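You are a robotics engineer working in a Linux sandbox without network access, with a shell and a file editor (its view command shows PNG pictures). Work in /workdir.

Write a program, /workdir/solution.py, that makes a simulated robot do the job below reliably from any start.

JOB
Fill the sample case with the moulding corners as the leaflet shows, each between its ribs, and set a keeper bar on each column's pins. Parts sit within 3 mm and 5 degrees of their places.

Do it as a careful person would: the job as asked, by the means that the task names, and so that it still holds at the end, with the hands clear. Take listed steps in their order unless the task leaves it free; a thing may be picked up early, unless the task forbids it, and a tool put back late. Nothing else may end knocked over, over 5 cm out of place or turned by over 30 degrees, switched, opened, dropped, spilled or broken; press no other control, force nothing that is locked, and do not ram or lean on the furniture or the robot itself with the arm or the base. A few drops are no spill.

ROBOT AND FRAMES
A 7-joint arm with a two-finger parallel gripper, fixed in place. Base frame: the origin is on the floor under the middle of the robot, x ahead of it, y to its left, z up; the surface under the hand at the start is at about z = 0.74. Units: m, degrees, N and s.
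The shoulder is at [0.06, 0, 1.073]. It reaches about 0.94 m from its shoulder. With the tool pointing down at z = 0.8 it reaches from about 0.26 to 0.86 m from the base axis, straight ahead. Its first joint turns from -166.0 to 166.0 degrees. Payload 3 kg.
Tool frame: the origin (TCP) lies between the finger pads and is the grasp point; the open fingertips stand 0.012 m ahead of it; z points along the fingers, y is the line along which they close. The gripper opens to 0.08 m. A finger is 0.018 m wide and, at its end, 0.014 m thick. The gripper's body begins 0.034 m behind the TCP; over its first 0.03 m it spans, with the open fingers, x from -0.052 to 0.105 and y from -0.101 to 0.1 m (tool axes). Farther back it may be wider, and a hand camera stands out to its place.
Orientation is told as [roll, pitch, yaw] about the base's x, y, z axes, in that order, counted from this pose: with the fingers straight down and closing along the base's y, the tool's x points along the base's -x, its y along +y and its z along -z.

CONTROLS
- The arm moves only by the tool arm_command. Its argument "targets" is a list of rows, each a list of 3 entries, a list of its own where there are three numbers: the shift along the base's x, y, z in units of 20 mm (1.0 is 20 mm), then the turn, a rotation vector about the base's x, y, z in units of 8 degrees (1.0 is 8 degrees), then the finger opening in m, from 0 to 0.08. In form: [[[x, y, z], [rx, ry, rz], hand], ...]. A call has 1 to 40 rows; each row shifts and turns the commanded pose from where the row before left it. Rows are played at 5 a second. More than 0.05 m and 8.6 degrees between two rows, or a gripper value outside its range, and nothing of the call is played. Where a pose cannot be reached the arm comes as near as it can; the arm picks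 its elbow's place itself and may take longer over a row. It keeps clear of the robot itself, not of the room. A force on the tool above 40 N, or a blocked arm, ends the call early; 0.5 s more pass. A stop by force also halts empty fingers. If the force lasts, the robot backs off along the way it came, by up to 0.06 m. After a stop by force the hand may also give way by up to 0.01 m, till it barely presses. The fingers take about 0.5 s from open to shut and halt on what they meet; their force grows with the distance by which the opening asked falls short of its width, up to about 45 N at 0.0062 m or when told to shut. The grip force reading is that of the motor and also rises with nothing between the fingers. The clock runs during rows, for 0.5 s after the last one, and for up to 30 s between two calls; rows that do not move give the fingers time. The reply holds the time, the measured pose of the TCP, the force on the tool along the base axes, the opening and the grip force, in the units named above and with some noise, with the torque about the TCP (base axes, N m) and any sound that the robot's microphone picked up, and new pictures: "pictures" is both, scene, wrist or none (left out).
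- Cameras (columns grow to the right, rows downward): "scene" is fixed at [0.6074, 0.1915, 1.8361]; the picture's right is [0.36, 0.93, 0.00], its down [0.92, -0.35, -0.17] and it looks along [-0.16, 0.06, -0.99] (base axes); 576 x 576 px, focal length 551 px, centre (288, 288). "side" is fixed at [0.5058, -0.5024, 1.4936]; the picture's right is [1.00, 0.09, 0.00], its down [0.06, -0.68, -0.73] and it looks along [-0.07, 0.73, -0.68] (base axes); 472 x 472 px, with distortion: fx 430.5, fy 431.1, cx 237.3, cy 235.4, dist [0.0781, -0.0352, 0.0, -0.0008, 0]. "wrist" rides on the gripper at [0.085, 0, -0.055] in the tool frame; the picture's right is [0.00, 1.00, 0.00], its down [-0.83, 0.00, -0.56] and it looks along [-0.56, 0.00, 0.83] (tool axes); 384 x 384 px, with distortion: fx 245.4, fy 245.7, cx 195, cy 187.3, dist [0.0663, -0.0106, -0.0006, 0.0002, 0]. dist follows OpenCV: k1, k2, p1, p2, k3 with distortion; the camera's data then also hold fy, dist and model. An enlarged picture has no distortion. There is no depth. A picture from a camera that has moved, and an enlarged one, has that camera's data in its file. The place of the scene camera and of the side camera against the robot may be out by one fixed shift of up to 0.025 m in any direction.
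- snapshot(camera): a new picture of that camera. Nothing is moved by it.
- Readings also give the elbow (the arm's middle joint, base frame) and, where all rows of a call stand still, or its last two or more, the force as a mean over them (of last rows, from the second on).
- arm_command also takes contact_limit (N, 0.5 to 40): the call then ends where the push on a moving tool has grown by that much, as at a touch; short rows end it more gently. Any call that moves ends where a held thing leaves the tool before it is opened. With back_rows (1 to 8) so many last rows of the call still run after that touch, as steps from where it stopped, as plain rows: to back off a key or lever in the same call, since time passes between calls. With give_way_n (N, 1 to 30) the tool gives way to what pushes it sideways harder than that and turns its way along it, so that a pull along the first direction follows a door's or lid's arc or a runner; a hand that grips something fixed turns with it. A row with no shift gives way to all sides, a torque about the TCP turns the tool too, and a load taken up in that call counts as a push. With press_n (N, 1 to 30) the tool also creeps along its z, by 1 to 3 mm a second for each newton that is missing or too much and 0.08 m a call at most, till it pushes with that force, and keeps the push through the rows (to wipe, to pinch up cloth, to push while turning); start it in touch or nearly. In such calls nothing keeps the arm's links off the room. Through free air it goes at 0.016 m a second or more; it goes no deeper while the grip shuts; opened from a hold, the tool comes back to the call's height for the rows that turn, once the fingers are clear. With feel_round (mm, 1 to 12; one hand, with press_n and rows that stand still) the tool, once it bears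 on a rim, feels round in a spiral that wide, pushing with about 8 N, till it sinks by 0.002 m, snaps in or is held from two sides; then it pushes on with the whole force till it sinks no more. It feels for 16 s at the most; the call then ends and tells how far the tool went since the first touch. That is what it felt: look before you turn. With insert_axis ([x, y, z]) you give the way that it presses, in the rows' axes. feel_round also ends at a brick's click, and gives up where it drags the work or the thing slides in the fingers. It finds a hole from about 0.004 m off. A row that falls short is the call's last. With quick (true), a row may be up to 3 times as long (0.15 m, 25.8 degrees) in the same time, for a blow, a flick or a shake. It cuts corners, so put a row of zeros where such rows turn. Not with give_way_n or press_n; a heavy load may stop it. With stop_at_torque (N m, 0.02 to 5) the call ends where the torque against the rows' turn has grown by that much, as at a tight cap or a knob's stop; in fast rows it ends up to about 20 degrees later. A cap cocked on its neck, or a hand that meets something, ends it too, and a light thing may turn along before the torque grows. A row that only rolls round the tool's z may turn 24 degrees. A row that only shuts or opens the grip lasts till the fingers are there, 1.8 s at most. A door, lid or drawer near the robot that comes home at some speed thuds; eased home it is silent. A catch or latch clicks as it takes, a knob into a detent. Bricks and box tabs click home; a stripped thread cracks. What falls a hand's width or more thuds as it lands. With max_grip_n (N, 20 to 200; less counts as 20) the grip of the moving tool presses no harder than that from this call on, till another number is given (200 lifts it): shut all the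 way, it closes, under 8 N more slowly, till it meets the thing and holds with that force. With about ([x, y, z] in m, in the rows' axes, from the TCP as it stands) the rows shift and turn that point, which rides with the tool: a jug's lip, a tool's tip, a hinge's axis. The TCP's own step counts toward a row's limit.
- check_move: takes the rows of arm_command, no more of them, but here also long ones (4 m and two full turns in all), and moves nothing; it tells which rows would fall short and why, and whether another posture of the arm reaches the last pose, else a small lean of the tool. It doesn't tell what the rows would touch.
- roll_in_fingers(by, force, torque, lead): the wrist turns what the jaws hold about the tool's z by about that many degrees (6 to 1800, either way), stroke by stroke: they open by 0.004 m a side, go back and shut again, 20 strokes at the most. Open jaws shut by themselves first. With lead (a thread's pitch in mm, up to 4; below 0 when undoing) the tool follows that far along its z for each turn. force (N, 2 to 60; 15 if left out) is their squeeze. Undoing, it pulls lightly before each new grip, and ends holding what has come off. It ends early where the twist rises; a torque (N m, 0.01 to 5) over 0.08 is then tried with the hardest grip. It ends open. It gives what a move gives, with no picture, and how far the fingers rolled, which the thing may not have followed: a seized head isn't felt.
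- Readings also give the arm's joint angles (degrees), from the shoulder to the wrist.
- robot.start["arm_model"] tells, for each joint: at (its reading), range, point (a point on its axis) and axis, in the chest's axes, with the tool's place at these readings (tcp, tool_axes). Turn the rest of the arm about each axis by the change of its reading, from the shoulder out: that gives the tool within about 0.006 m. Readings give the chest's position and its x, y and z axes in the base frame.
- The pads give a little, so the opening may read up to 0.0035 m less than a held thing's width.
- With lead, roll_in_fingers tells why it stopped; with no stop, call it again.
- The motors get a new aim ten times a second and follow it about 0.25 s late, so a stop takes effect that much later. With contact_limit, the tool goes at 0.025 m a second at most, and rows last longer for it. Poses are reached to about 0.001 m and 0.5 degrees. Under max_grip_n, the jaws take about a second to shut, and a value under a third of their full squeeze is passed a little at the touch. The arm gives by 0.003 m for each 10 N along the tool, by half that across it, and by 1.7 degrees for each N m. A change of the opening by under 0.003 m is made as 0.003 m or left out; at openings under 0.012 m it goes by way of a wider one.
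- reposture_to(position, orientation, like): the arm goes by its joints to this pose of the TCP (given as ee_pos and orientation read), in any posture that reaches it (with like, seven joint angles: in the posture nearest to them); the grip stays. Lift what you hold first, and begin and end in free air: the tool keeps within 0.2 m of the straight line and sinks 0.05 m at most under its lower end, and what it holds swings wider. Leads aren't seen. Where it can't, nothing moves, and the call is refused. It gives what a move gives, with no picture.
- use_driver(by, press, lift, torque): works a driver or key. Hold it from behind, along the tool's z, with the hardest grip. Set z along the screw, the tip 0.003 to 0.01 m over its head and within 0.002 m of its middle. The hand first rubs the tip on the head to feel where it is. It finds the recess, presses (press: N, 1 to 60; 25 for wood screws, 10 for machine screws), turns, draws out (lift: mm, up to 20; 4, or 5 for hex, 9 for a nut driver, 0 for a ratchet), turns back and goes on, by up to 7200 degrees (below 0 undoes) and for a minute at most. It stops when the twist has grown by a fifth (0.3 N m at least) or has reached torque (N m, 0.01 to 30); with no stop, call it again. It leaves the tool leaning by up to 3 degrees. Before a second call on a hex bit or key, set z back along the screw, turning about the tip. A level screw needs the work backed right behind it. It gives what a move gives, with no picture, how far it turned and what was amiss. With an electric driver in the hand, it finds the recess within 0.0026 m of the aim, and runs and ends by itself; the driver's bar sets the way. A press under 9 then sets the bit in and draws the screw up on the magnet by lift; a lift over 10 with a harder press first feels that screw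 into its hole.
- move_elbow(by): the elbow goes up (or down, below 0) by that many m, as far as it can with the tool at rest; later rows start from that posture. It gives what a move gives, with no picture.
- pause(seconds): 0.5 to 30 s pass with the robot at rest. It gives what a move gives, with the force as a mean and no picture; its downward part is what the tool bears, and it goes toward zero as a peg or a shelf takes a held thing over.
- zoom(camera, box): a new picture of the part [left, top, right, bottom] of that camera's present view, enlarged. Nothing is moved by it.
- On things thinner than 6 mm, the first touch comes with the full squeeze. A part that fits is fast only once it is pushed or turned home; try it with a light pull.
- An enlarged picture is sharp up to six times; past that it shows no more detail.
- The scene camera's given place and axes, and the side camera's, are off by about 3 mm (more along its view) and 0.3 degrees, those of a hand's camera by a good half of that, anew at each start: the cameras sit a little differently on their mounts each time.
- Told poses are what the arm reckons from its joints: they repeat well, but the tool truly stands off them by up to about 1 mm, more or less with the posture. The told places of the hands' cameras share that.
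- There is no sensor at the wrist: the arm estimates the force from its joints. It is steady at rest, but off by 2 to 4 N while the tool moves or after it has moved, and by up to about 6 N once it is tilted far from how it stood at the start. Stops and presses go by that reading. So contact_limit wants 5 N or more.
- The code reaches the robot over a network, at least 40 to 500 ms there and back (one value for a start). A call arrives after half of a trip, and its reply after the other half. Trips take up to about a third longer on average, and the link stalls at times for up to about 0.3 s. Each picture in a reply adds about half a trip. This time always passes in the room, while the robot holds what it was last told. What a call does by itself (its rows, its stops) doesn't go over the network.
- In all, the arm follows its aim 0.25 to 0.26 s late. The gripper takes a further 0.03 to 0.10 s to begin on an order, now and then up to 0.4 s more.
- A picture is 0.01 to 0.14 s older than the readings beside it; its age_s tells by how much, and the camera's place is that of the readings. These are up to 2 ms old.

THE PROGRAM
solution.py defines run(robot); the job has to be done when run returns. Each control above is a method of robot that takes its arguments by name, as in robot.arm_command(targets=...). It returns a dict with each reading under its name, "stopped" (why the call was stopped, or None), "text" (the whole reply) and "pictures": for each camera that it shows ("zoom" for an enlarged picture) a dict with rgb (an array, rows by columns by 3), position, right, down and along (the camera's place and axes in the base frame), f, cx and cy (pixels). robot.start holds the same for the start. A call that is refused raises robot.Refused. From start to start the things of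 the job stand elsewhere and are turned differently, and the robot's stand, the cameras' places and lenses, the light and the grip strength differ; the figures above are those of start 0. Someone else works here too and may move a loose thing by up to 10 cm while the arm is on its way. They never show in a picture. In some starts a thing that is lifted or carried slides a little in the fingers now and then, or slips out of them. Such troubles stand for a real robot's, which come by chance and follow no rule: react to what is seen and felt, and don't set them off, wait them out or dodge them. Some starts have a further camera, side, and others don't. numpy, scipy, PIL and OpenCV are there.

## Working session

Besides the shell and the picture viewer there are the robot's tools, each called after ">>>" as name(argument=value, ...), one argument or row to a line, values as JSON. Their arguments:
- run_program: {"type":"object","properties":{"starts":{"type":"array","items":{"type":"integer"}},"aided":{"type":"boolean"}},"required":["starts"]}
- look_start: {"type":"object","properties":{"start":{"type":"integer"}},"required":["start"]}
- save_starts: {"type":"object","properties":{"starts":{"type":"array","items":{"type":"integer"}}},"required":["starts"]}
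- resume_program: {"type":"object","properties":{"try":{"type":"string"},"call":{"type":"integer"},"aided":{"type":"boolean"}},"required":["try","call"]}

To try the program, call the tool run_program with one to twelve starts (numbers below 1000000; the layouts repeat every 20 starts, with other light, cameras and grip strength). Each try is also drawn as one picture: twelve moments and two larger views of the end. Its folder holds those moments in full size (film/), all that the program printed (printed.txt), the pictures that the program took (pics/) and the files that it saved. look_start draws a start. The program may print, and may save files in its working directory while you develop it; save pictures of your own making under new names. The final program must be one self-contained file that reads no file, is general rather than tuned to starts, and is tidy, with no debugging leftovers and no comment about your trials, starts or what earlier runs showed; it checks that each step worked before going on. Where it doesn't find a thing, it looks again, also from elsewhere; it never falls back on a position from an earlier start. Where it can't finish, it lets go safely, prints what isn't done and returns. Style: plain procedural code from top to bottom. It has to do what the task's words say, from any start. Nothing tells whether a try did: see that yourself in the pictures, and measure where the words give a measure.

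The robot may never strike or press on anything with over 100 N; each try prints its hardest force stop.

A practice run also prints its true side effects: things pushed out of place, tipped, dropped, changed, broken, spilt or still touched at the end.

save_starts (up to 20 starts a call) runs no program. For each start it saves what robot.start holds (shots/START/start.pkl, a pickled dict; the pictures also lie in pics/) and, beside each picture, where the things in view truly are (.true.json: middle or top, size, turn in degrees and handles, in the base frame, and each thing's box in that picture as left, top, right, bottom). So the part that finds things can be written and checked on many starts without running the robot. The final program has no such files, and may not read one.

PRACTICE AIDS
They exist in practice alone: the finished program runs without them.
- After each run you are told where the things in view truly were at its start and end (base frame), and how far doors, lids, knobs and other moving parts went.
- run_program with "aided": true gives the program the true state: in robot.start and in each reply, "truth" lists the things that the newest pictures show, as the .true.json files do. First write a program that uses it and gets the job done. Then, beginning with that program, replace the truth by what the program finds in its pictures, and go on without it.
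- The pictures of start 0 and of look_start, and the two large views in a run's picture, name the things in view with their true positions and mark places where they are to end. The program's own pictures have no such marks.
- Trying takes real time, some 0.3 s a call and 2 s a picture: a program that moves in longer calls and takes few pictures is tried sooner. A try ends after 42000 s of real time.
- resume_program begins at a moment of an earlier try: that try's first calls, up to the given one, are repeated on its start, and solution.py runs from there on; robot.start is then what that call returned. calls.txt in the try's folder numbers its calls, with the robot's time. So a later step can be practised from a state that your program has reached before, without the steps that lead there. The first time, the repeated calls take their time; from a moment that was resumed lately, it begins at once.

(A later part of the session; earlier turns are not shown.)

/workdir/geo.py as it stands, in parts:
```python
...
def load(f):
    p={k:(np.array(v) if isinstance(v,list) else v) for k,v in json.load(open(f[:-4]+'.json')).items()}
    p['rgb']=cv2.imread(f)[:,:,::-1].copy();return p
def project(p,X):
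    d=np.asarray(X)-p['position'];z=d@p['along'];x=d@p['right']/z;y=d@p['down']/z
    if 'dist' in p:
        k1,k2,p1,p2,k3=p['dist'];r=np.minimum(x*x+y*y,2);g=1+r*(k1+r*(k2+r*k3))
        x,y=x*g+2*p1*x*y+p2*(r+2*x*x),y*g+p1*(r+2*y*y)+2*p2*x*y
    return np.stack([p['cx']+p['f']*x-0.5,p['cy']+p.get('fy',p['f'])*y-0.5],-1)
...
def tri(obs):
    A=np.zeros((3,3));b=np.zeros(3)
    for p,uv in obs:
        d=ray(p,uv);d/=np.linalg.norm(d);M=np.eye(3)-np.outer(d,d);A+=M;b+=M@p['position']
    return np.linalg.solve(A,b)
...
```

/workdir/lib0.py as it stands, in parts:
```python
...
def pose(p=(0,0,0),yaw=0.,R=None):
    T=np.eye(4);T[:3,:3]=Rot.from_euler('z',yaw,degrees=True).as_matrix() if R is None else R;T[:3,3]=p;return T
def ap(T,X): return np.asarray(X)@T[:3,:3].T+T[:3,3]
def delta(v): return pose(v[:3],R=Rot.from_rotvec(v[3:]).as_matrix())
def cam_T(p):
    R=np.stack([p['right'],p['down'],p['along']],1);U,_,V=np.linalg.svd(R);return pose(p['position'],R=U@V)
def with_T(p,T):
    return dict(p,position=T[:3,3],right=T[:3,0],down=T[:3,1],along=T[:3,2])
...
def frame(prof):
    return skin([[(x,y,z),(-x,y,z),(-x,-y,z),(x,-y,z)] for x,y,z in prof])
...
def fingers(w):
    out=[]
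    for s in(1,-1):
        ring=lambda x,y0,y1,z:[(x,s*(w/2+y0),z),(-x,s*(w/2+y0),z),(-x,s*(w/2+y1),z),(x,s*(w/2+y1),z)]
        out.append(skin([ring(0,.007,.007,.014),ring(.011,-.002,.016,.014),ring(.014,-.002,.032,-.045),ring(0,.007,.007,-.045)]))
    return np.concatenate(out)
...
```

View /workdir/v/a.png

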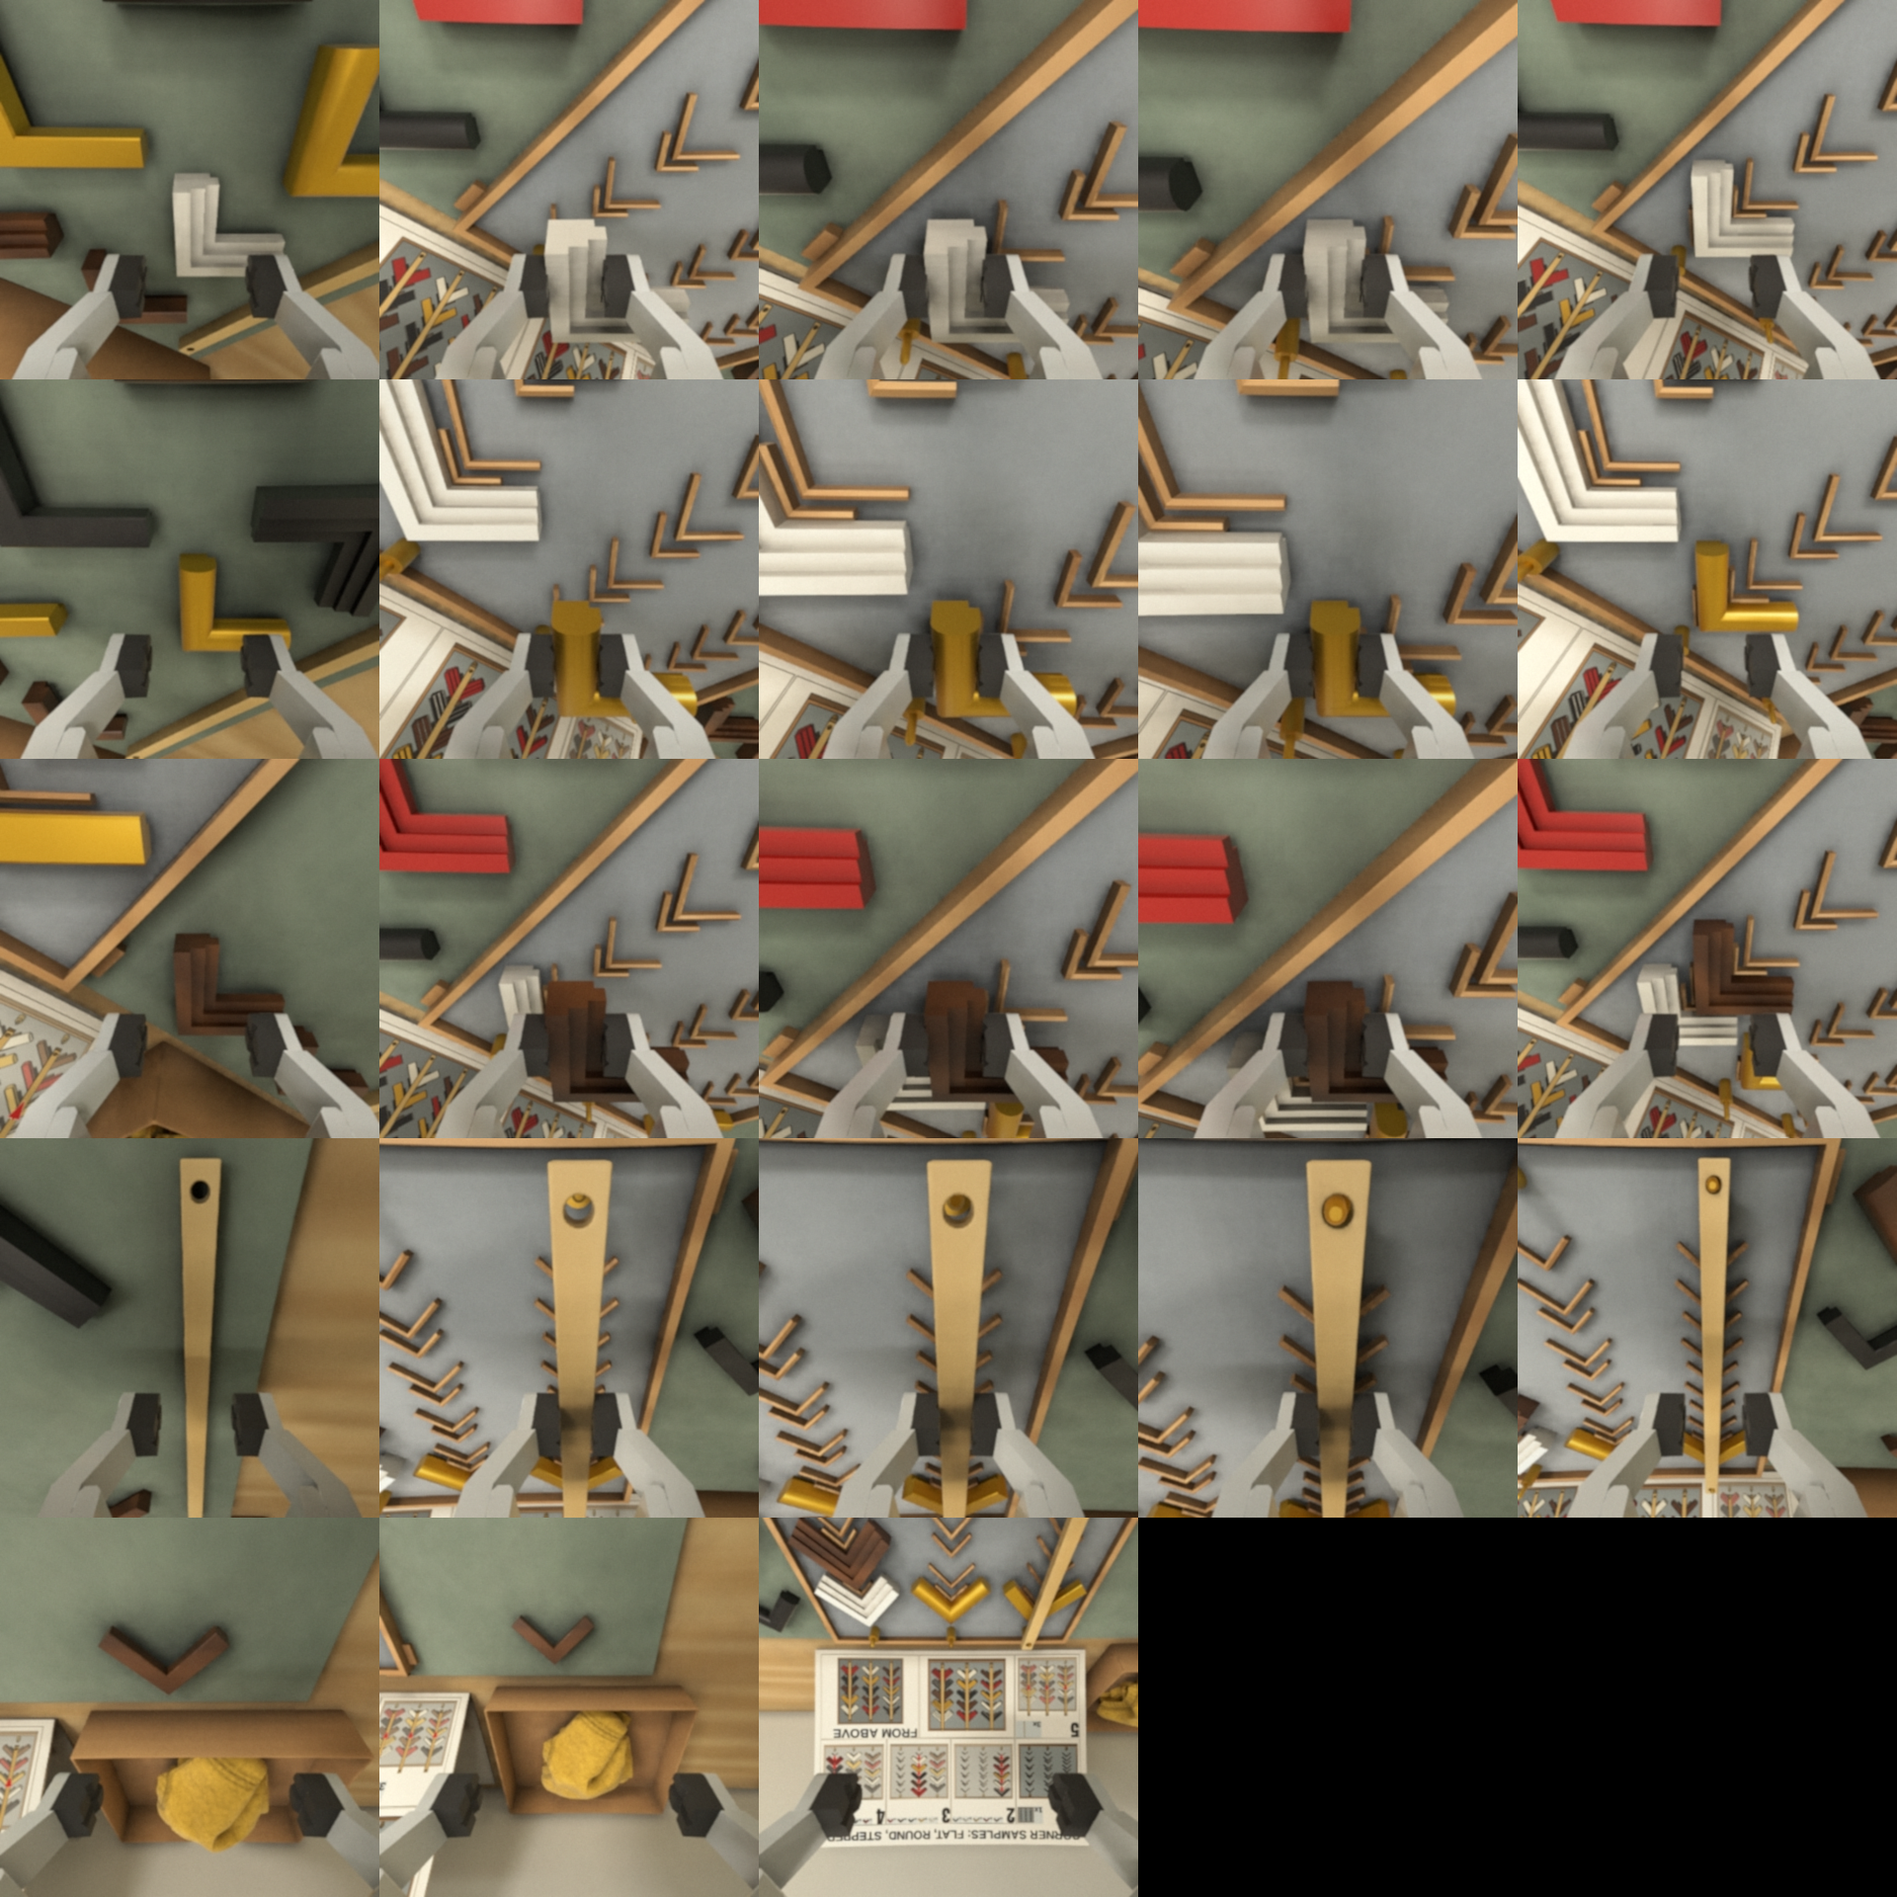

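```bash
cd /workdir; cat > t.py <<'E'
from lib0 import *
import pickle,geo,json,time
L=pickle.load(open('runs/006_start18/log.pkl','rb'))
CAL=delta(np.array([-1.8,.25,.2,-1.7,2.5,1.27])/1000)
for l in L: l['pic']=with_T(l['pic'],cam_T(l['pic'])@CAL)
a,b,c=[L[i]['pic'] for i in(30,31,32)]
for nm,A,B in (('topL',(71,1778),(491,1731)),('topR',(378,1778),(706,1730)),('botL',(95,1732),(504,1708)),('botR',(346,1732),(686,1707)),('mat',(303,1721),(661,1695))):
    print(nm,(geo.tri([(a,(A[0],A[1]-1536)),(b,(B[0]-384,B[1]-1536))])-[.587,-.05,.762]).round(3))
print((geo.tri([(c,(1098-768,1670-1536)),(b,(475-384,1714-1536))])-[.587,-.05,.762]).round(3))

def plan_view(p,T,hx,hy,res):
    X,Y=np.meshgrid(np.arange(-hx,hx,res),np.arange(-hy,hy,res))
    uv=project(p,ap(T,np.stack([X,Y,0*X],-1))).astype(np.float32)
    return cv2.remap(p['rgb'],uv,None,cv2.INTER_LINEAR,borderMode=cv2.BORDER_CONSTANT).astype(np.float32)
def pattern(yaw,res,n):
    im=np.zeros((2*n+1,2*n+1),np.uint8);T=pose(yaw=yaw)
    px=lambda P:np.round((ap(T,P)[:,:2]/res+n)*16).astype(np.int32)
    for c,w in enumerate((.014,.018,.022)):
        for r in range(5):
            S=pose((.124-.048*r,.1-.1*c,0),135)
            for v,l in((-.00235,.03),(w+.00235,.045)):
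                cv2.polylines(im,[px(ap(S,[(l,v,0),(v,v,0),(v,l,0)]))],False,255,1,cv2.LINE_AA,4)
    cv2.polylines(im,[px([(.159,.155,0),(-.159,.155,0),(-.159,-.155,0),(.159,-.155,0)])],True,255,1,cv2.LINE_AA,4)
    return im.astype(np.float32)
def band(f): return cv2.GaussianBlur(f,(0,0),1)-cv2.GaussianBlur(f,(0,0),2.5)
res=.003;n=80
for s in range(20):
    d=pickle.load(open(f'shots/{s}/start.pkl','rb'))
    T=json.load(open(f'shots/{s}/pics/000_scene.true.json'))['things']
    bar=[t for t in T if 'bar' in t['name']][0];yaw=bar['yaw']+90;o=ap(pose(bar['centre'],yaw),[0,-.412,0])
    for cam in('scene','side'):
        t0=time.time()
        v=plan_view(d['pictures'][cam],pose((.3,0,.765)),.75,1,res)
        f=np.clip(band((v[...,0]-v[...,2])/(v.sum(2)+60)),-.01,.01)
        best=[]
        for y in range(0,360,3):
            t=band(pattern(y,res,n));t/=np.abs(t).sum()*.01
            _,m,_,loc=cv2.minMaxLoc(cv2.matchTemplate(f,t,cv2.TM_CCORR));best.append((m,y,(loc[0]+n)*res-.45,(loc[1]+n)*res-1))
        b=max(best);sec=max(x for x in best if abs((x[1]-b[1]+180)%360-180)>20)
        print(s,cam,round(b[0],2),round(sec[0],2),sec[1]-b[1],b[1]-yaw,(np.array(b[2:])-o[:2]).round(3),round(time.time()-t0,1))
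E
python t.py
```

```text
topL [0.195 0.247 0.031]
topR [0.195 0.495 0.031]
botL [ 0.197  0.249 -0.024]
botR [ 0.192  0.49  -0.017]
mat [ 0.177  0.451 -0.019]
[ 0.203  0.211 -0.017]
0 scene 0.81 0.36 180 0.0 [ 0.014 -0.002] 0.4
0 side 0.71 0.28 180 0.0 [0.008 0.007] 0.4
1 scene 0.56 0.25 180 0.0 [-0.001  0.008] 0.3
1 side 0.62 0.23 180 0.0 [-0.007  0.029] 0.3
2 scene 0.75 0.33 180 0.0 [-0.002  0.008] 0.3
2 side 0.7 0.27 180 0.0 [-0.011  0.008] 0.3
3 scene 0.52 0.24 180 0.0 [-0.007  0.011] 0.3
3 side 0.61 0.25 180 0.0 [-0.016  0.02 ] 0.3
4 scene 0.76 0.34 180 0.0 [ 0.017 -0.004] 0.3
4 side 0.66 0.28 180 0.0 [0.008 0.005] 0.3
5 scene 0.75 0.31 180 0.0 [0.008 0.005] 0.3
5 side 0.66 0.25 180 0.0 [0.002 0.017] 0.3
6 scene 0.76 0.33 180 0.0 [ 0.002 -0.005] 0.3
6 side 0.65 0.27 180 0.0 [-0.001 -0.002] 0.3
7 scene 0.76 0.31 180 0.0 [0.014 0.002] 0.3
7 side 0.65 0.27 180 0.0 [0.002 0.005] 0.3
8 scene 0.36 0.18 180 0.0 [-0.004  0.004] 0.3
8 side 0.61 0.22 180 0.0 [-0.007  0.019] 0.3
9 scene 0.81 0.35 180 0.0 [0.008 0.008] 0.3
9 side 0.71 0.27 180 0.0 [0.008 0.02 ] 0.3
10 scene 0.74 0.31 180 0.0 [0.014 0.   ] 0.3
10 side 0.64 0.25 180 0.0 [0.014 0.009] 0.3
11 scene 0.81 0.35 180 0.0 [0.002 0.005] 0.3
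11 side 0.66 0.26 180 0.0 [0.002 0.017] 0.3
12 scene 0.24 0.15 90 0.0 [-0.007  0.007] 0.3
12 side 0.67 0.27 180 0.0 [0.002 0.001] 0.3
13 scene 0.79 0.38 180 0.0 [-0.008  0.005] 0.3
13 side 0.59 0.28 180 0.0 [0.004 0.014] 0.3
14 scene 0.78 0.37 180 0.0 [0.008 0.013] 0.3
14 side 0.63 0.3 180 0.0 [0.005 0.019] 0.3
15 scene 0.78 0.34 180 0.0 [ 0.005 -0.003] 0.3
15 side 0.68 0.26 180 0.0 [0.008 0.006] 0.3
16 scene 0.78 0.37 180 0.0 [ 0.007 -0.002] 0.3
16 side 0.68 0.32 180 0.0 [ 0.013 -0.008] 0.3
17 scene 0.5 0.26 180 0.0 [-0.004  0.004] 0.3
17 side 0.69 0.31 180 0.0 [-0.004  0.01 ] 0.3
18 scene 0.79 0.39 180 0.0 [0.01  0.001] 0.3
18 side 0.71 0.34 180 0.0 [0.013 0.007] 0.3
19 scene 0.75 0.36 180 0.0 [0.002 0.01 ] 0.3
19 side 0.71 0.31 180 0.0 [0.005 0.019] 0.3
```

```bash
cd /workdir; mkdir -p src; cat > src/1_head.py <<'E'
"""Fill the sample case with the moulding corners as the leaflet shows, then set the keeper bars.

Poses are 4 x 4 matrices and lengths are in metres.
Case frame: middle of the felt, x the way the ribs point, y to the left, z up.
Corner frame: underside of the outer point, x and y along the two legs, z up.
Bar frame: middle of the underside, x along the bar, z up.
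"""
from itertools import product
from types import SimpleNamespace

import cv2
import numpy as np
from numpy.linalg import inv, norm
from scipy.optimize import least_squares, linear_sum_assignment
from scipy.spatial.transform import Rotation

PROFILES = ("flat", "round", "stepped")  # the case's columns, left to right
WIDTH = {"flat": 0.014, "round": 0.018, "stepped": 0.022, "bar": 0.013}
LEG = 0.062
ROWS = 5
COLUMN_PITCH, ROW_PITCH, FIRST_ROW = 0.100, 0.048, 0.124
RIB_OFFSET = 0.00235  # from a seated corner's side to the middle of the rib
PIN_X, POST_TOP, PIN_TOP = 0.143, 0.018, 0.031
BAR_HALF, BAR_HEIGHT, HOLE_RADIUS = 0.152, 0.010, 0.0035
MAT_Z = -0.010  # the case stands on the mat

TOOL_DOWN = np.diag([-1.0, 1.0, -1.0, 1.0])
FINGERTIP = 0.012
OPEN = 0.08
LENS, GAZE = np.array([0.085, 0.0, -0.055]), np.array([-0.56, 0.0, 0.83])  # hand camera, tool frame


class Unfinished(Exception):
    """The job cannot go on."""


# ---------------------------------------------------------------- poses

def pose(position=(0, 0, 0), yaw=0.0, pitch=0.0, roll=0.0):
    matrix = np.eye(4)
    matrix[:3, :3] = Rotation.from_euler("xyz", [roll, pitch, yaw], degrees=True).as_matrix()
    matrix[:3, 3] = position
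    return matrix


def nudge(twist):
    """The pose for a shift (three numbers) and a rotation vector (three more)."""
    matrix = np.eye(4)
    matrix[:3, :3] = Rotation.from_rotvec(twist[3:]).as_matrix()
    matrix[:3, 3] = twist[:3]
    return matrix


def apply(matrix, points):
    return np.asarray(points) @ matrix[:3, :3].T + matrix[:3, 3]


def raised(matrix, by):
    return pose((0, 0, by)) @ matrix


def heading(matrix):
    return np.degrees(np.arctan2(matrix[1, 0], matrix[0, 0]))


def tilt(matrix):
    return np.degrees(np.arccos(np.clip(matrix[2, 2], -1, 1)))


def angle_between(a, b):
    return np.degrees(Rotation.from_matrix(a[:3, :3].T @ b[:3, :3]).magnitude())


# ---------------------------------------------------------------- shapes

def skin(rings):
    """The outward-facing triangles of a surface through a row of closed rings."""
    rings = np.asarray(rings, float)
    a, b = rings[:-1], rings[1:]
    a2, b2 = np.roll(a, -1, 1), np.roll(b, -1, 1)
    faces = np.concatenate([np.stack([a, a2, b2], 2), np.stack([a, b2, b], 2)]).reshape(-1, 3, 3)
    faces = faces[norm(np.cross(faces[:, 1] - faces[:, 0], faces[:, 2] - faces[:, 0]), axis=1) > 1e-12]
    return faces if np.linalg.det(faces).sum() > 0 else faces[:, ::-1]


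def mitred(section, length):
    """Two legs of this cross-section (inward, up), joined at a right angle."""
    core = [tuple(np.mean(section, 0))] * len(section)
    return skin([[(length, v, z) for v, z in core], [(length, v, z) for v, z in section],
                 [(v, v, z) for v, z in section],
                 [(v, length, z) for v, z in section], [(v, length, z) for v, z in core]])


def turned(section):
    """A round body from (radius, height) pairs."""
    angles = np.linspace(0, 2 * np.pi, 16, endpoint=False)
    return skin([[(r * np.cos(a), r * np.sin(a), z) for a in angles] for r, z in section])


def boxed(section):
    """A rectangular body from (half length, half width, height) triples."""
    return skin([[(x, y, z), (-x, y, z), (-x, -y, z), (x, -y, z)] for x, y, z in section])


def shape_of(faces, spacing):
    """A mesh with points along its edges, each with the edge's direction and two face normals."""
    normals = np.cross(faces[:, 1] - faces[:, 0], faces[:, 2] - faces[:, 0])
    normals /= norm(normals, axis=1, keepdims=True)
    first_side, samples = {}, []
    for face, normal in zip(faces.round(7), normals):
        for a, b in zip(face, np.roll(face, -1, 0)):
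            first_side[(*a, *b)] = normal
            other = first_side.get((*b, *a))
            if other is not None and normal @ other < 0.9995:
                count = max(1, round(norm(b - a) / spacing))
                samples += [(a + (b - a) * (k + 0.5) / count, (b - a) / norm(b - a), normal, other)
                            for k in range(count)]
    points, directions, left, right = np.array(samples).transpose(1, 0, 2)
    return SimpleNamespace(faces=faces, points=points, directions=directions, left=left, right=right,
                           middle=points.mean(0))


def slot(column, row):
    return pose((FIRST_ROW - row * ROW_PITCH, (1 - column) * COLUMN_PITCH, 0), 135)


def ribs():
    """Each rib's slot, its distance inward from the corner's outer side, and its length."""
    for (column, profile), row in product(enumerate(PROFILES), range(ROWS)):
        yield slot(column, row), -RIB_OFFSET, 0.030
        yield slot(column, row), WIDTH[profile] + RIB_OFFSET, 0.045


def build_shapes():
    tops = {"flat": [(0.014, 0.0157), (0, 0.0157)],
            "round": [(0.009 + 0.009 * np.cos(a), 0.0105 + 0.0065 * np.sin(a)) for a in np.linspace(0, np.pi, 9)],
            "stepped": [(0.022, 0.0104), (0.015, 0.0104), (0.015, 0.0137), (0.008, 0.0137), (0.008, 0.017),
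                        (0, 0.017)]}
    shapes = {}
    for profile, top in tops.items():
        w = WIDTH[profile]
        rebate = [(0, 0), (w - 0.004, 0), (w - 0.004, 0.003), (w, 0.003)]
        shapes[profile] = shape_of(mitred(rebate + top, LEG), 0.0015)

    x, y = BAR_HALF, WIDTH["bar"] / 2
    hole_rim = turned([(HOLE_RADIUS, BAR_HEIGHT - 1e-4), (HOLE_RADIUS, BAR_HEIGHT + 1e-5), (0, BAR_HEIGHT + 1e-5)])
    bar = [boxed([(0, 0, 0), (x, y, 0), (x, y, BAR_HEIGHT), (0, 0, BAR_HEIGHT)])]
    shapes["bar"] = shape_of(np.concatenate(bar + [hole_rim + (end, 0, 0) for end in (PIN_X, -PIN_X)]), 0.0015)

    case = [boxed([(0, 0, MAT_Z), (0.162, 0.158, MAT_Z), (0.162, 0.158, 0.008), (0.156, 0.152, 0.008),
                   (0.156, 0.152, 0), (0, 0, 0)])]
    roof = [(-0.0015, 0), (0.0015, 0), (0.0015, 0.0048), (0, 0.006), (-0.0015, 0.0048)]
    case += [apply(at, mitred([(inward + v, z) for v, z in roof], length)) for at, inward, length in ribs()]
    pin = turned([(0, 0), (0.006, 0), (0.006, POST_TOP), (0.0025, POST_TOP), (0.0025, PIN_TOP - 0.0016),
                  (0.0014, PIN_TOP), (0, PIN_TOP)])
    case += [pin + (end, side * COLUMN_PITCH, 0) for end, side in product((PIN_X, -PIN_X), (1, 0, -1))]
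    shapes["case"] = shape_of(np.concatenate(case), 0.004)
    return shapes


SHAPES = build_shapes()


def finger_faces(opening):
    """A generous hull round both fingers, in the tool frame."""
    section = [(0, 0.007, 0.007, 0.0135), (0.0105, -0.001, 0.0155, 0.0135), (0.012, -0.001, 0.018, -0.007),
               (0.014, 0.002, 0.032, -0.045), (0, 0.007, 0.007, -0.045)]
    return np.concatenate([skin([[(end * x, side * (opening / 2 + y), z)
                                  for end, y in ((1, inner), (-1, inner), (-1, outer), (1, outer))]
                                 for x, inner, outer, z in section]) for side in (1, -1)])


E
cat > src/2_vision.py <<'E'
# ---------------------------------------------------------------- pictures

def view_of(picture, mount=np.eye(4), fingers=np.empty((0, 3, 3))):
    """A picture with its camera, its colour gradients and the fingers that cover part of it."""
    camera = np.eye(4)
    axes = np.stack([picture["right"], picture["down"], picture["along"]], 1)
    camera[:3, :3], camera[:3, 3] = Rotation.from_matrix(axes).as_matrix(), picture["position"]
    rgb = np.asarray(picture["rgb"], np.float32)
    opponent = cv2.GaussianBlur(rgb @ np.float32([[0.33, 1, 0.5], [0.34, -1, 0.5], [0.33, 0, -1]]), (0, 0), 0.7)
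    return SimpleNamespace(rgb=rgb, camera=camera @ mount, fingers=fingers,
                           dx=cv2.Sobel(opponent, -1, 1, 0) / 8, dy=cv2.Sobel(opponent, -1, 0, 1) / 8,
                           focal=np.array([picture["f"], picture.get("fy", picture["f"])]),
                           centre=np.array([picture["cx"], picture["cy"]]) - 0.5,
                           lens=picture.get("dist", np.zeros(5)))


def project(view, points):
    local = apply(inv(view.camera), points)
    depth = np.maximum(local[..., 2], 1e-3)
    x, y = local[..., 0] / depth, local[..., 1] / depth
    k1, k2, p1, p2, k3 = view.lens
    r = np.minimum(x * x + y * y, 2)
    gain = 1 + r * (k1 + r * (k2 + r * k3))
    bent = [x * gain + 2 * p1 * x * y + p2 * (r + 2 * x * x), y * gain + 2 * p2 * x * y + p1 * (r + 2 * y * y)]
    return np.stack(bent, -1) * view.focal + view.centre


def sample(image, pixels):
    """The image's values at a grid of pixel positions."""
    return cv2.remap(image, np.float32(pixels), None, cv2.INTER_CUBIC, borderMode=cv2.BORDER_REPLICATE)


def in_sight(view, points, faces):
    """Which points lie in the picture and behind none of these triangles or the fingers."""
    pixels = project(view, points)
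    seen = (pixels.min(1) > 3) & (pixels.max(1) < len(view.rgb) - 4)
    eye = view.camera[:3, 3]
    faces = np.concatenate([view.fingers, *faces]) - eye
    faces = faces[np.linalg.det(faces) < -1e-13]
    rays = points[seen] - eye
    a, b, c = np.float32(inv(faces).transpose(2, 0, 1)) @ np.float32(rays.T)
    seen[seen] = ~((a >= 0) & (b >= 0) & (c >= 0) & (a + b + c > 1 + 0.0004 / norm(rays, axis=1))).any(0)
    return seen


def visible_edges(view, shape, at, blockers=(), creases=True):
    """The points and directions of the shape's edges that the view shows."""
    to_eye = apply(inv(at), view.camera[:3, 3]) - shape.points
    left, right = (to_eye * shape.left).sum(1) > 0, (to_eye * shape.right).sum(1) > 0
    sharp = (shape.left * shape.right).sum(1) < 0.75
    keep = (left ^ right) | (left & right & sharp & creases)
    keep[keep] = in_sight(view, apply(at, shape.points[keep]), [apply(at, shape.faces), *blockers])
    return shape.points[keep], shape.directions[keep]


def find_edges(view, at, points, directions, reach):
    """Across each model edge: its normal in the picture, the way to the best edge found, and a weight."""
    pixels = project(view, apply(at, points))
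    along = project(view, apply(at, points + 1e-4 * directions)) - pixels
    along /= norm(along, axis=1, keepdims=True) + 1e-12
    normals = along[:, ::-1] * (-1, 1)
    steps = np.arange(-reach - 1, reach + 1.01, 0.5)
    slope = 0
    for shift in (-1.5, 0, 1.5):
        line = (pixels + shift * along)[:, None] + steps[:, None] * normals[:, None]
        slope += sample(view.dx, line) * normals[:, :1, None] + sample(view.dy, line) * normals[:, 1:, None]
    strength = norm(slope, axis=2) / 3
    before, here, after = strength[:, :-2], strength[:, 1:-1], strength[:, 2:]
    merit = ((here >= before) & (here > after) & (here > 0.8)) * np.sqrt(here) * np.exp(-(steps[1:-1] / reach) ** 2)
    best = np.arange(len(points)), merit.argmax(1)
    fraction = 0.25 * (before - after)[best] / np.minimum((before - 2 * here + after)[best], -1e-6)
    weights = (merit[best] > 0) * np.minimum(here[best] / 4, 1)
    return normals, steps[1:-1][best[1]] + np.clip(fraction, -0.25, 0.25), weights


def fit(view, kind, guess, slack, reaches, pivot=None, blockers=()):
    """Fit a shape's edges to the view. Returns its pose and the share of its edges that match.

    slack is how far the guess may be off, along and about the pivot's axes (mm and degrees);
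    reaches are the pixels to search in each round.
    """
    shape = SHAPES[kind]
    pivot = guess @ pose(shape.middle) if pivot is None else pivot
    offset = inv(pivot) @ guess
    scale = np.r_[np.array(slack[:3]) / 1000, np.radians(slack[3:])]
    change, at = np.zeros(6), guess
    for turn, reach in enumerate(reaches):
        if turn % 2 == 0:
            points, directions = visible_edges(view, shape, at, blockers, creases=kind != "case")
            if len(points) < 40:
                return guess, 0.0
        normals, gaps, weights = find_edges(view, at, points, directions, reach)
        pixels = project(view, apply(at, points))
        moved = [project(view, apply(pivot @ nudge((change + 1e-3 * axis) * scale) @ offset, points))
                 for axis in np.eye(6)]
        slopes = ((moved - pixels) * normals).sum(2).T / 1e-3
        step = np.zeros(6)
        for spread in np.linspace(reach, reach / 3, 6):
            weighted = slopes.T * weights / (1 + ((gaps - slopes @ step) / spread) ** 2) ** 2 / reach ** 2
            step = np.linalg.solve(weighted @ slopes + np.eye(6), weighted @ gaps - change)
        change += step
        at = pivot @ nudge(change * scale) @ offset
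    _, gaps, weights = find_edges(view, at, points, directions, 2)
    return at, float(np.mean(np.sqrt(weights) * np.exp(-(gaps / 1.2) ** 2)))


def plan_view(view, plane, half_x, half_y, cell):
    """The picture laid flat on a plane: columns run along its x, rows along its y."""
    x, y = np.meshgrid(np.arange(-half_x, half_x, cell), np.arange(-half_y, half_y, cell))
    return sample(view.rgb, project(view, apply(plane, np.stack([x, y, 0 * x], -1))))


def spot_case(view, around, half):
    """The case's rough pose, from the pattern of its wooden ribs and walls; None if it is not distinct."""
    cell, radius, cap = 0.003, 80, 0.01

    def thin_lines(image):
        return cv2.GaussianBlur(image, (0, 0), 1) - cv2.GaussianBlur(image, (0, 0), 2.5)

    plan = plan_view(view, pose(around), half, half, cell)
    wood = np.clip(thin_lines((plan[..., 0] - plan[..., 2]) / (plan.sum(2) + 60)), -cap, cap) / cap
    lines = [apply(at, [(length, v, 0), (v, v, 0), (v, length, 0)]) for at, v, length in ribs()]
    lines.append(np.array([(1, 1, 0), (-1, 1, 0), (-1, -1, 0), (1, -1, 0), (1, 1, 0)]) * (0.159, 0.155, 0))
    matches = []
    for yaw in np.arange(0, 360, 1.5):
        pattern = np.zeros((2 * radius + 1, 2 * radius + 1), np.uint8)
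        drawn = [np.int32((apply(pose(yaw=yaw), line)[:, :2] / cell + radius) * 16) for line in lines]
        pattern = thin_lines(np.float32(cv2.polylines(pattern, drawn, False, 255, 1, cv2.LINE_AA, 4)))
        _, score, _, corner = cv2.minMaxLoc(cv2.matchTemplate(wood, pattern / abs(pattern).sum(), cv2.TM_CCORR))
        matches.append((score, yaw, corner))
    score, yaw, corner = max(matches)
    rival = max(other for other, turn, _ in matches if abs((turn - yaw + 180) % 360 - 180) > 20)
    if score < max(0.15, 1.4 * rival):
        return None
    return pose(around) @ pose((*((np.array(corner) + radius) * cell - half), -0.004), yaw)


E
cat > src/3_motion.py <<'E'
# ---------------------------------------------------------------- moving

def take_reading(job, reply):
    roll, pitch, yaw = reply["orientation"]
    job.tool = pose(reply["ee_pos"], yaw, pitch, roll) @ TOOL_DOWN
    job.width = reply["gripper_width"]


def wrist_turn(job, tool):
    """The tool's heading from the arm's, counted through the range of the last joint."""
    x, y, _ = tool[:3, 3] - job.shoulder
    bearing = np.degrees(np.arctan2(y, x))
    return (heading(tool @ TOOL_DOWN) - bearing + 135) % 360 - 135, bearing


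def reachable(job, tool):
    """Whether the arm gets there without being stretched, folded up or at the end of its last joint."""
    local = apply(inv(tool), job.shoulder)
    span = np.hypot(norm(local[:2]) - norm(job.wrist[:2]), local[2] - job.wrist[2])
    return 0.19 < span < job.arm_length - 0.015 and -105 < wrist_turn(job, tool)[0] < 195


def move(job, *goals, step=0.03, opening=None, **options):
    """Go through these poses in straight lines. Returns why the arm stopped early, if it did."""
    def coordinates(tool):
        roll, pitch, _ = Rotation.from_matrix((tool @ TOOL_DOWN)[:3, :3]).as_euler("xyz", degrees=True)
        return np.r_[tool[:3, 3], sum(wrist_turn(job, tool)), pitch, roll]

    job.opening = job.opening if opening is None else opening
    path = [job.aim]
    for goal in goals:
        a, b = coordinates(path[-1]), coordinates(goal)
        count = int(max(norm((b - a)[:3]) / step, norm((b - a)[3:]) / 7)) + 1
        path += [pose(c[:3], *c[3:]) @ TOOL_DOWN for c in np.linspace(a, b, count + 1)[1:]]
    path.append(path[-1])
    rows = [[((b - a)[:3, 3] / 0.02).tolist(),
             (Rotation.from_matrix(b[:3, :3] @ a[:3, :3].T).as_rotvec(degrees=True) / 8).tolist(),
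             float(job.opening)] for a, b in zip(path, path[1:])]
    for first in range(0, len(rows), 40):
        reply = job.robot.arm_command(targets=rows[first:first + 40], **options)
        take_reading(job, reply)
        if reply["stopped"]:
            job.aim = job.tool
            return reply["stopped"]
    # Rows count from the commanded pose, which is not told: take it as halfway between aim and reading.
    error = inv(path[-1]) @ job.tool
    job.aim = path[-1] @ nudge(np.r_[error[:3, 3], Rotation.from_matrix(error[:3, :3]).as_rotvec()] / 2)
    if norm(error[:3, 3]) > 0.005:
        job.aim = job.tool
    return None


def look(job):
    picture = job.robot.snapshot(camera="wrist")["pictures"]["wrist"]
    view = view_of(picture, job.mount)
    job.tool = view.camera @ inv(job.lens @ job.mount)
    view.fingers = apply(job.tool, finger_faces(job.width))
    return view


def viewpoint(job, point, distance, yaw, pitch):
    """A tool pose with this point in the middle of the hand camera's picture, pitched as reach allows."""
    for change in sorted(range(-40, 25, 5), key=abs):
        tool = pose(point, yaw, pitch + change) @ TOOL_DOWN @ pose(-LENS - distance * GAZE)
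        if reachable(job, tool):
            return tool
    return None


def look_at(job, point, distance, yaw=0, pitch=15):
    """A view of a point of the case frame, with the empty hand open; None if it is out of reach."""
    tool = viewpoint(job, apply(job.case, point), distance, heading(job.case) + yaw, pitch)
    if tool is None:
        return None
    move(job, tool, step=0.04, opening=OPEN)
    return look(job)


def begin(robot):
    model = robot.start["arm_model"]
    joints = np.array(model["point"])
    job = SimpleNamespace(robot=robot, opening=OPEN, mount=np.eye(4), case=None, things=[],
                          shoulder=robot.start["chest position"] + joints[1],
                          arm_length=norm(joints[3] - joints[1]) + norm(joints[5] - joints[3]),
                          wrist=np.array(model["tool_axes"]) @ (joints[5] - model["tcp"]))
    take_reading(job, robot.start)
    job.aim = job.tool
    job.lens = inv(job.tool) @ view_of(robot.start["pictures"]["wrist"]).camera
    return job


E
cat > src/collect.py <<'E'
def run(robot):
    job = begin(robot)
    job.case = spot_case(view_of(robot.start["pictures"]["scene"]), (0.3, 0, 0.765), 0.9)
    if job.case is None: job.case = spot_case(view_of(robot.start["pictures"]["side"]), (0.3, 0, 0.765), 0.9)
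    v = look_at(job, (0.02, 0, 0), 0.30, 0, 20)
    c = spot_case(v, job.case[:3, 3] + (0, 0, .004), 0.32)
    job.case, s = fit(v, "case", c, (5, 5, 10, 1, 1, 2), (5, 4, 3, 2, 2, 1.5))
    print(s, job.case[:3, 3], heading(job.case))
    for p, d, y, t in (((0.27, 0, 0.09), 0.32, 0, -20), ((0.06, 0.03, 0), 0.17, -50, 0), ((-0.05, 0, 0), 0.16, 0, 20), ((0, -0.05, 0), 0.17, 50, 0), ((0.0, 0.05, 0), 0.17, 130, 0)):
        look_at(job, p, d, y, t)
    for x, y in ((-.09, .3), (.02, .3), (.13, .3), (.13, -.3), (.02, -.3), (-.09, -.3)):
        print(look_at(job, (x, y, 0), 0.24) is None, tilt(job.tool @ TOOL_DOWN).round(), (job.tool - job.aim)[:3, 3].round(4))
E
cat > src/wrap.py <<'E'


_run = run
class _Tap:
    def __init__(s, robot):
        s._r = robot; s.start = robot.start; s.Refused = robot.Refused; s.log = [("start", {}, dict(robot.start))]
    def __getattr__(s, name):
        def call(**kw):
            try: r = getattr(s._r, name)(**kw)
            except s._r.Refused as e:
                s.log.append((name, kw, str(e))); print("REFUSED", name, e); raise
            s.log.append((name, kw, dict(r)))
            if r.get("stopped") and "as much as was asked" not in r["stopped"]: print("   #", len(s.log) - 1, r["stopped"])
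            for line in r["text"].splitlines():
                if "sound" in line or "heard" in line: print("   #", len(s.log) - 1, line)
            return r
        return call
def run(robot):
    import pickle, gzip
    tap = _Tap(robot)
    try: _run(tap)
    finally:
        with gzip.open("log.pkl.gz", "wb", compresslevel=1) as f: pickle.dump(tap.log, f)
E
cat src/1_head.py src/2_vision.py src/3_motion.py src/collect.py src/wrap.py > solution.py; time python -c "
import solution as s,pickle
print({k:(len(v.faces),len(v.points),v.middle) for k,v in s.SHAPES.items()})
class R: start=pickle.load(open('shots/0/start.pkl','rb'))
for i in range(6):
    R.start=pickle.load(open(f'shots/{i}/start.pkl','rb'))
    j=s.begin(R);print(j.shoulder,j.arm_length,j.wrist,j.lens[:3,3],s.Rotation.from_matrix(j.lens[:3,:3]).as_euler('xyz',degrees=True))
print(s.spot_case(s.view_of(R.start['pictures']['scene']),(.3,0,.765),.9))
"; df -h .
```

```text
{'flat': (36, 530, array([0.02246415, 0.02246415, 0.00653528])), 'round': (78, 1022, array([0.02279458, 0.02279458, 0.01013824])), 'stepped': (60, 802, array([0.02549127, 0.02549127, 0.00900823])), 'bar': (112, 940, array([4.13380913e-19, 2.05306369e-20, 5.33923404e-03])), 'case': (1892, 5108, array([0.00306124, 0.00195771, 0.00633814]))}
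[0.0599 0.     1.0732] 0.7193911982805046 [ 0.0380604  -0.07934331 -0.20705248] [ 8.60e-02 -1.00e-04 -5.41e-02] [-3.42653558e+01  4.78898126e-03  9.00677325e+01]
[6.0000e-02 1.0000e-04 1.0732e+00] 0.7193615147536114 [ 0.03529194 -0.0806207  -0.20699194] [ 8.60e-02 -1.00e-04 -5.44e-02] [-3.42240464e+01  2.40609704e-02  8.99765040e+01]
[ 5.9900e-02 -1.0000e-04  1.0731e+00] 0.719400285181194 [ 0.01400666 -0.08682727 -0.20705664] [ 8.59003928e-02 -5.56533433e-05 -5.41001795e-02] [-3.42988721e+01  7.22244923e-02  9.00373756e+01]
[0.0601 0.     1.0729] 0.7194120624625986 [ 0.05187484 -0.07099385 -0.20702764] [ 8.61998687e-02 -5.61993442e-05 -5.40001803e-02] [-3.43399344e+01 -2.37077842e-02  8.99721080e+01]
[0.0599 0.     1.073 ] 0.7193443255556218 [ 0.00638535 -0.08781405 -0.2070339 ] [ 0.0861 -0.0005 -0.0544] [-3.4224061e+01  3.9665681e-02  8.9944152e+01]
[0.06  0.    1.073] 0.719347365286756 [ 0.02070337 -0.08559137 -0.20703129] [ 8.58944661e-02  1.00000000e-04 -5.40501683e-02] [-3.42795112e+01 -4.34537160e-02  9.00191753e+01]
[[ 0.70710678 -0.70710678  0.          0.387     ]
 [ 0.70710678  0.70710678  0.          0.312     ]
 [ 0.          0.          1.          0.761     ]
 [ 0.          0.          0.          1.        ]]
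Filesystem      Size  Used Avail Use% Mounted on
/dev/vda        252G  1.5G   80G   2% /
real	0m1.761s
user	0m1.780s
sys	0m0.109s
```

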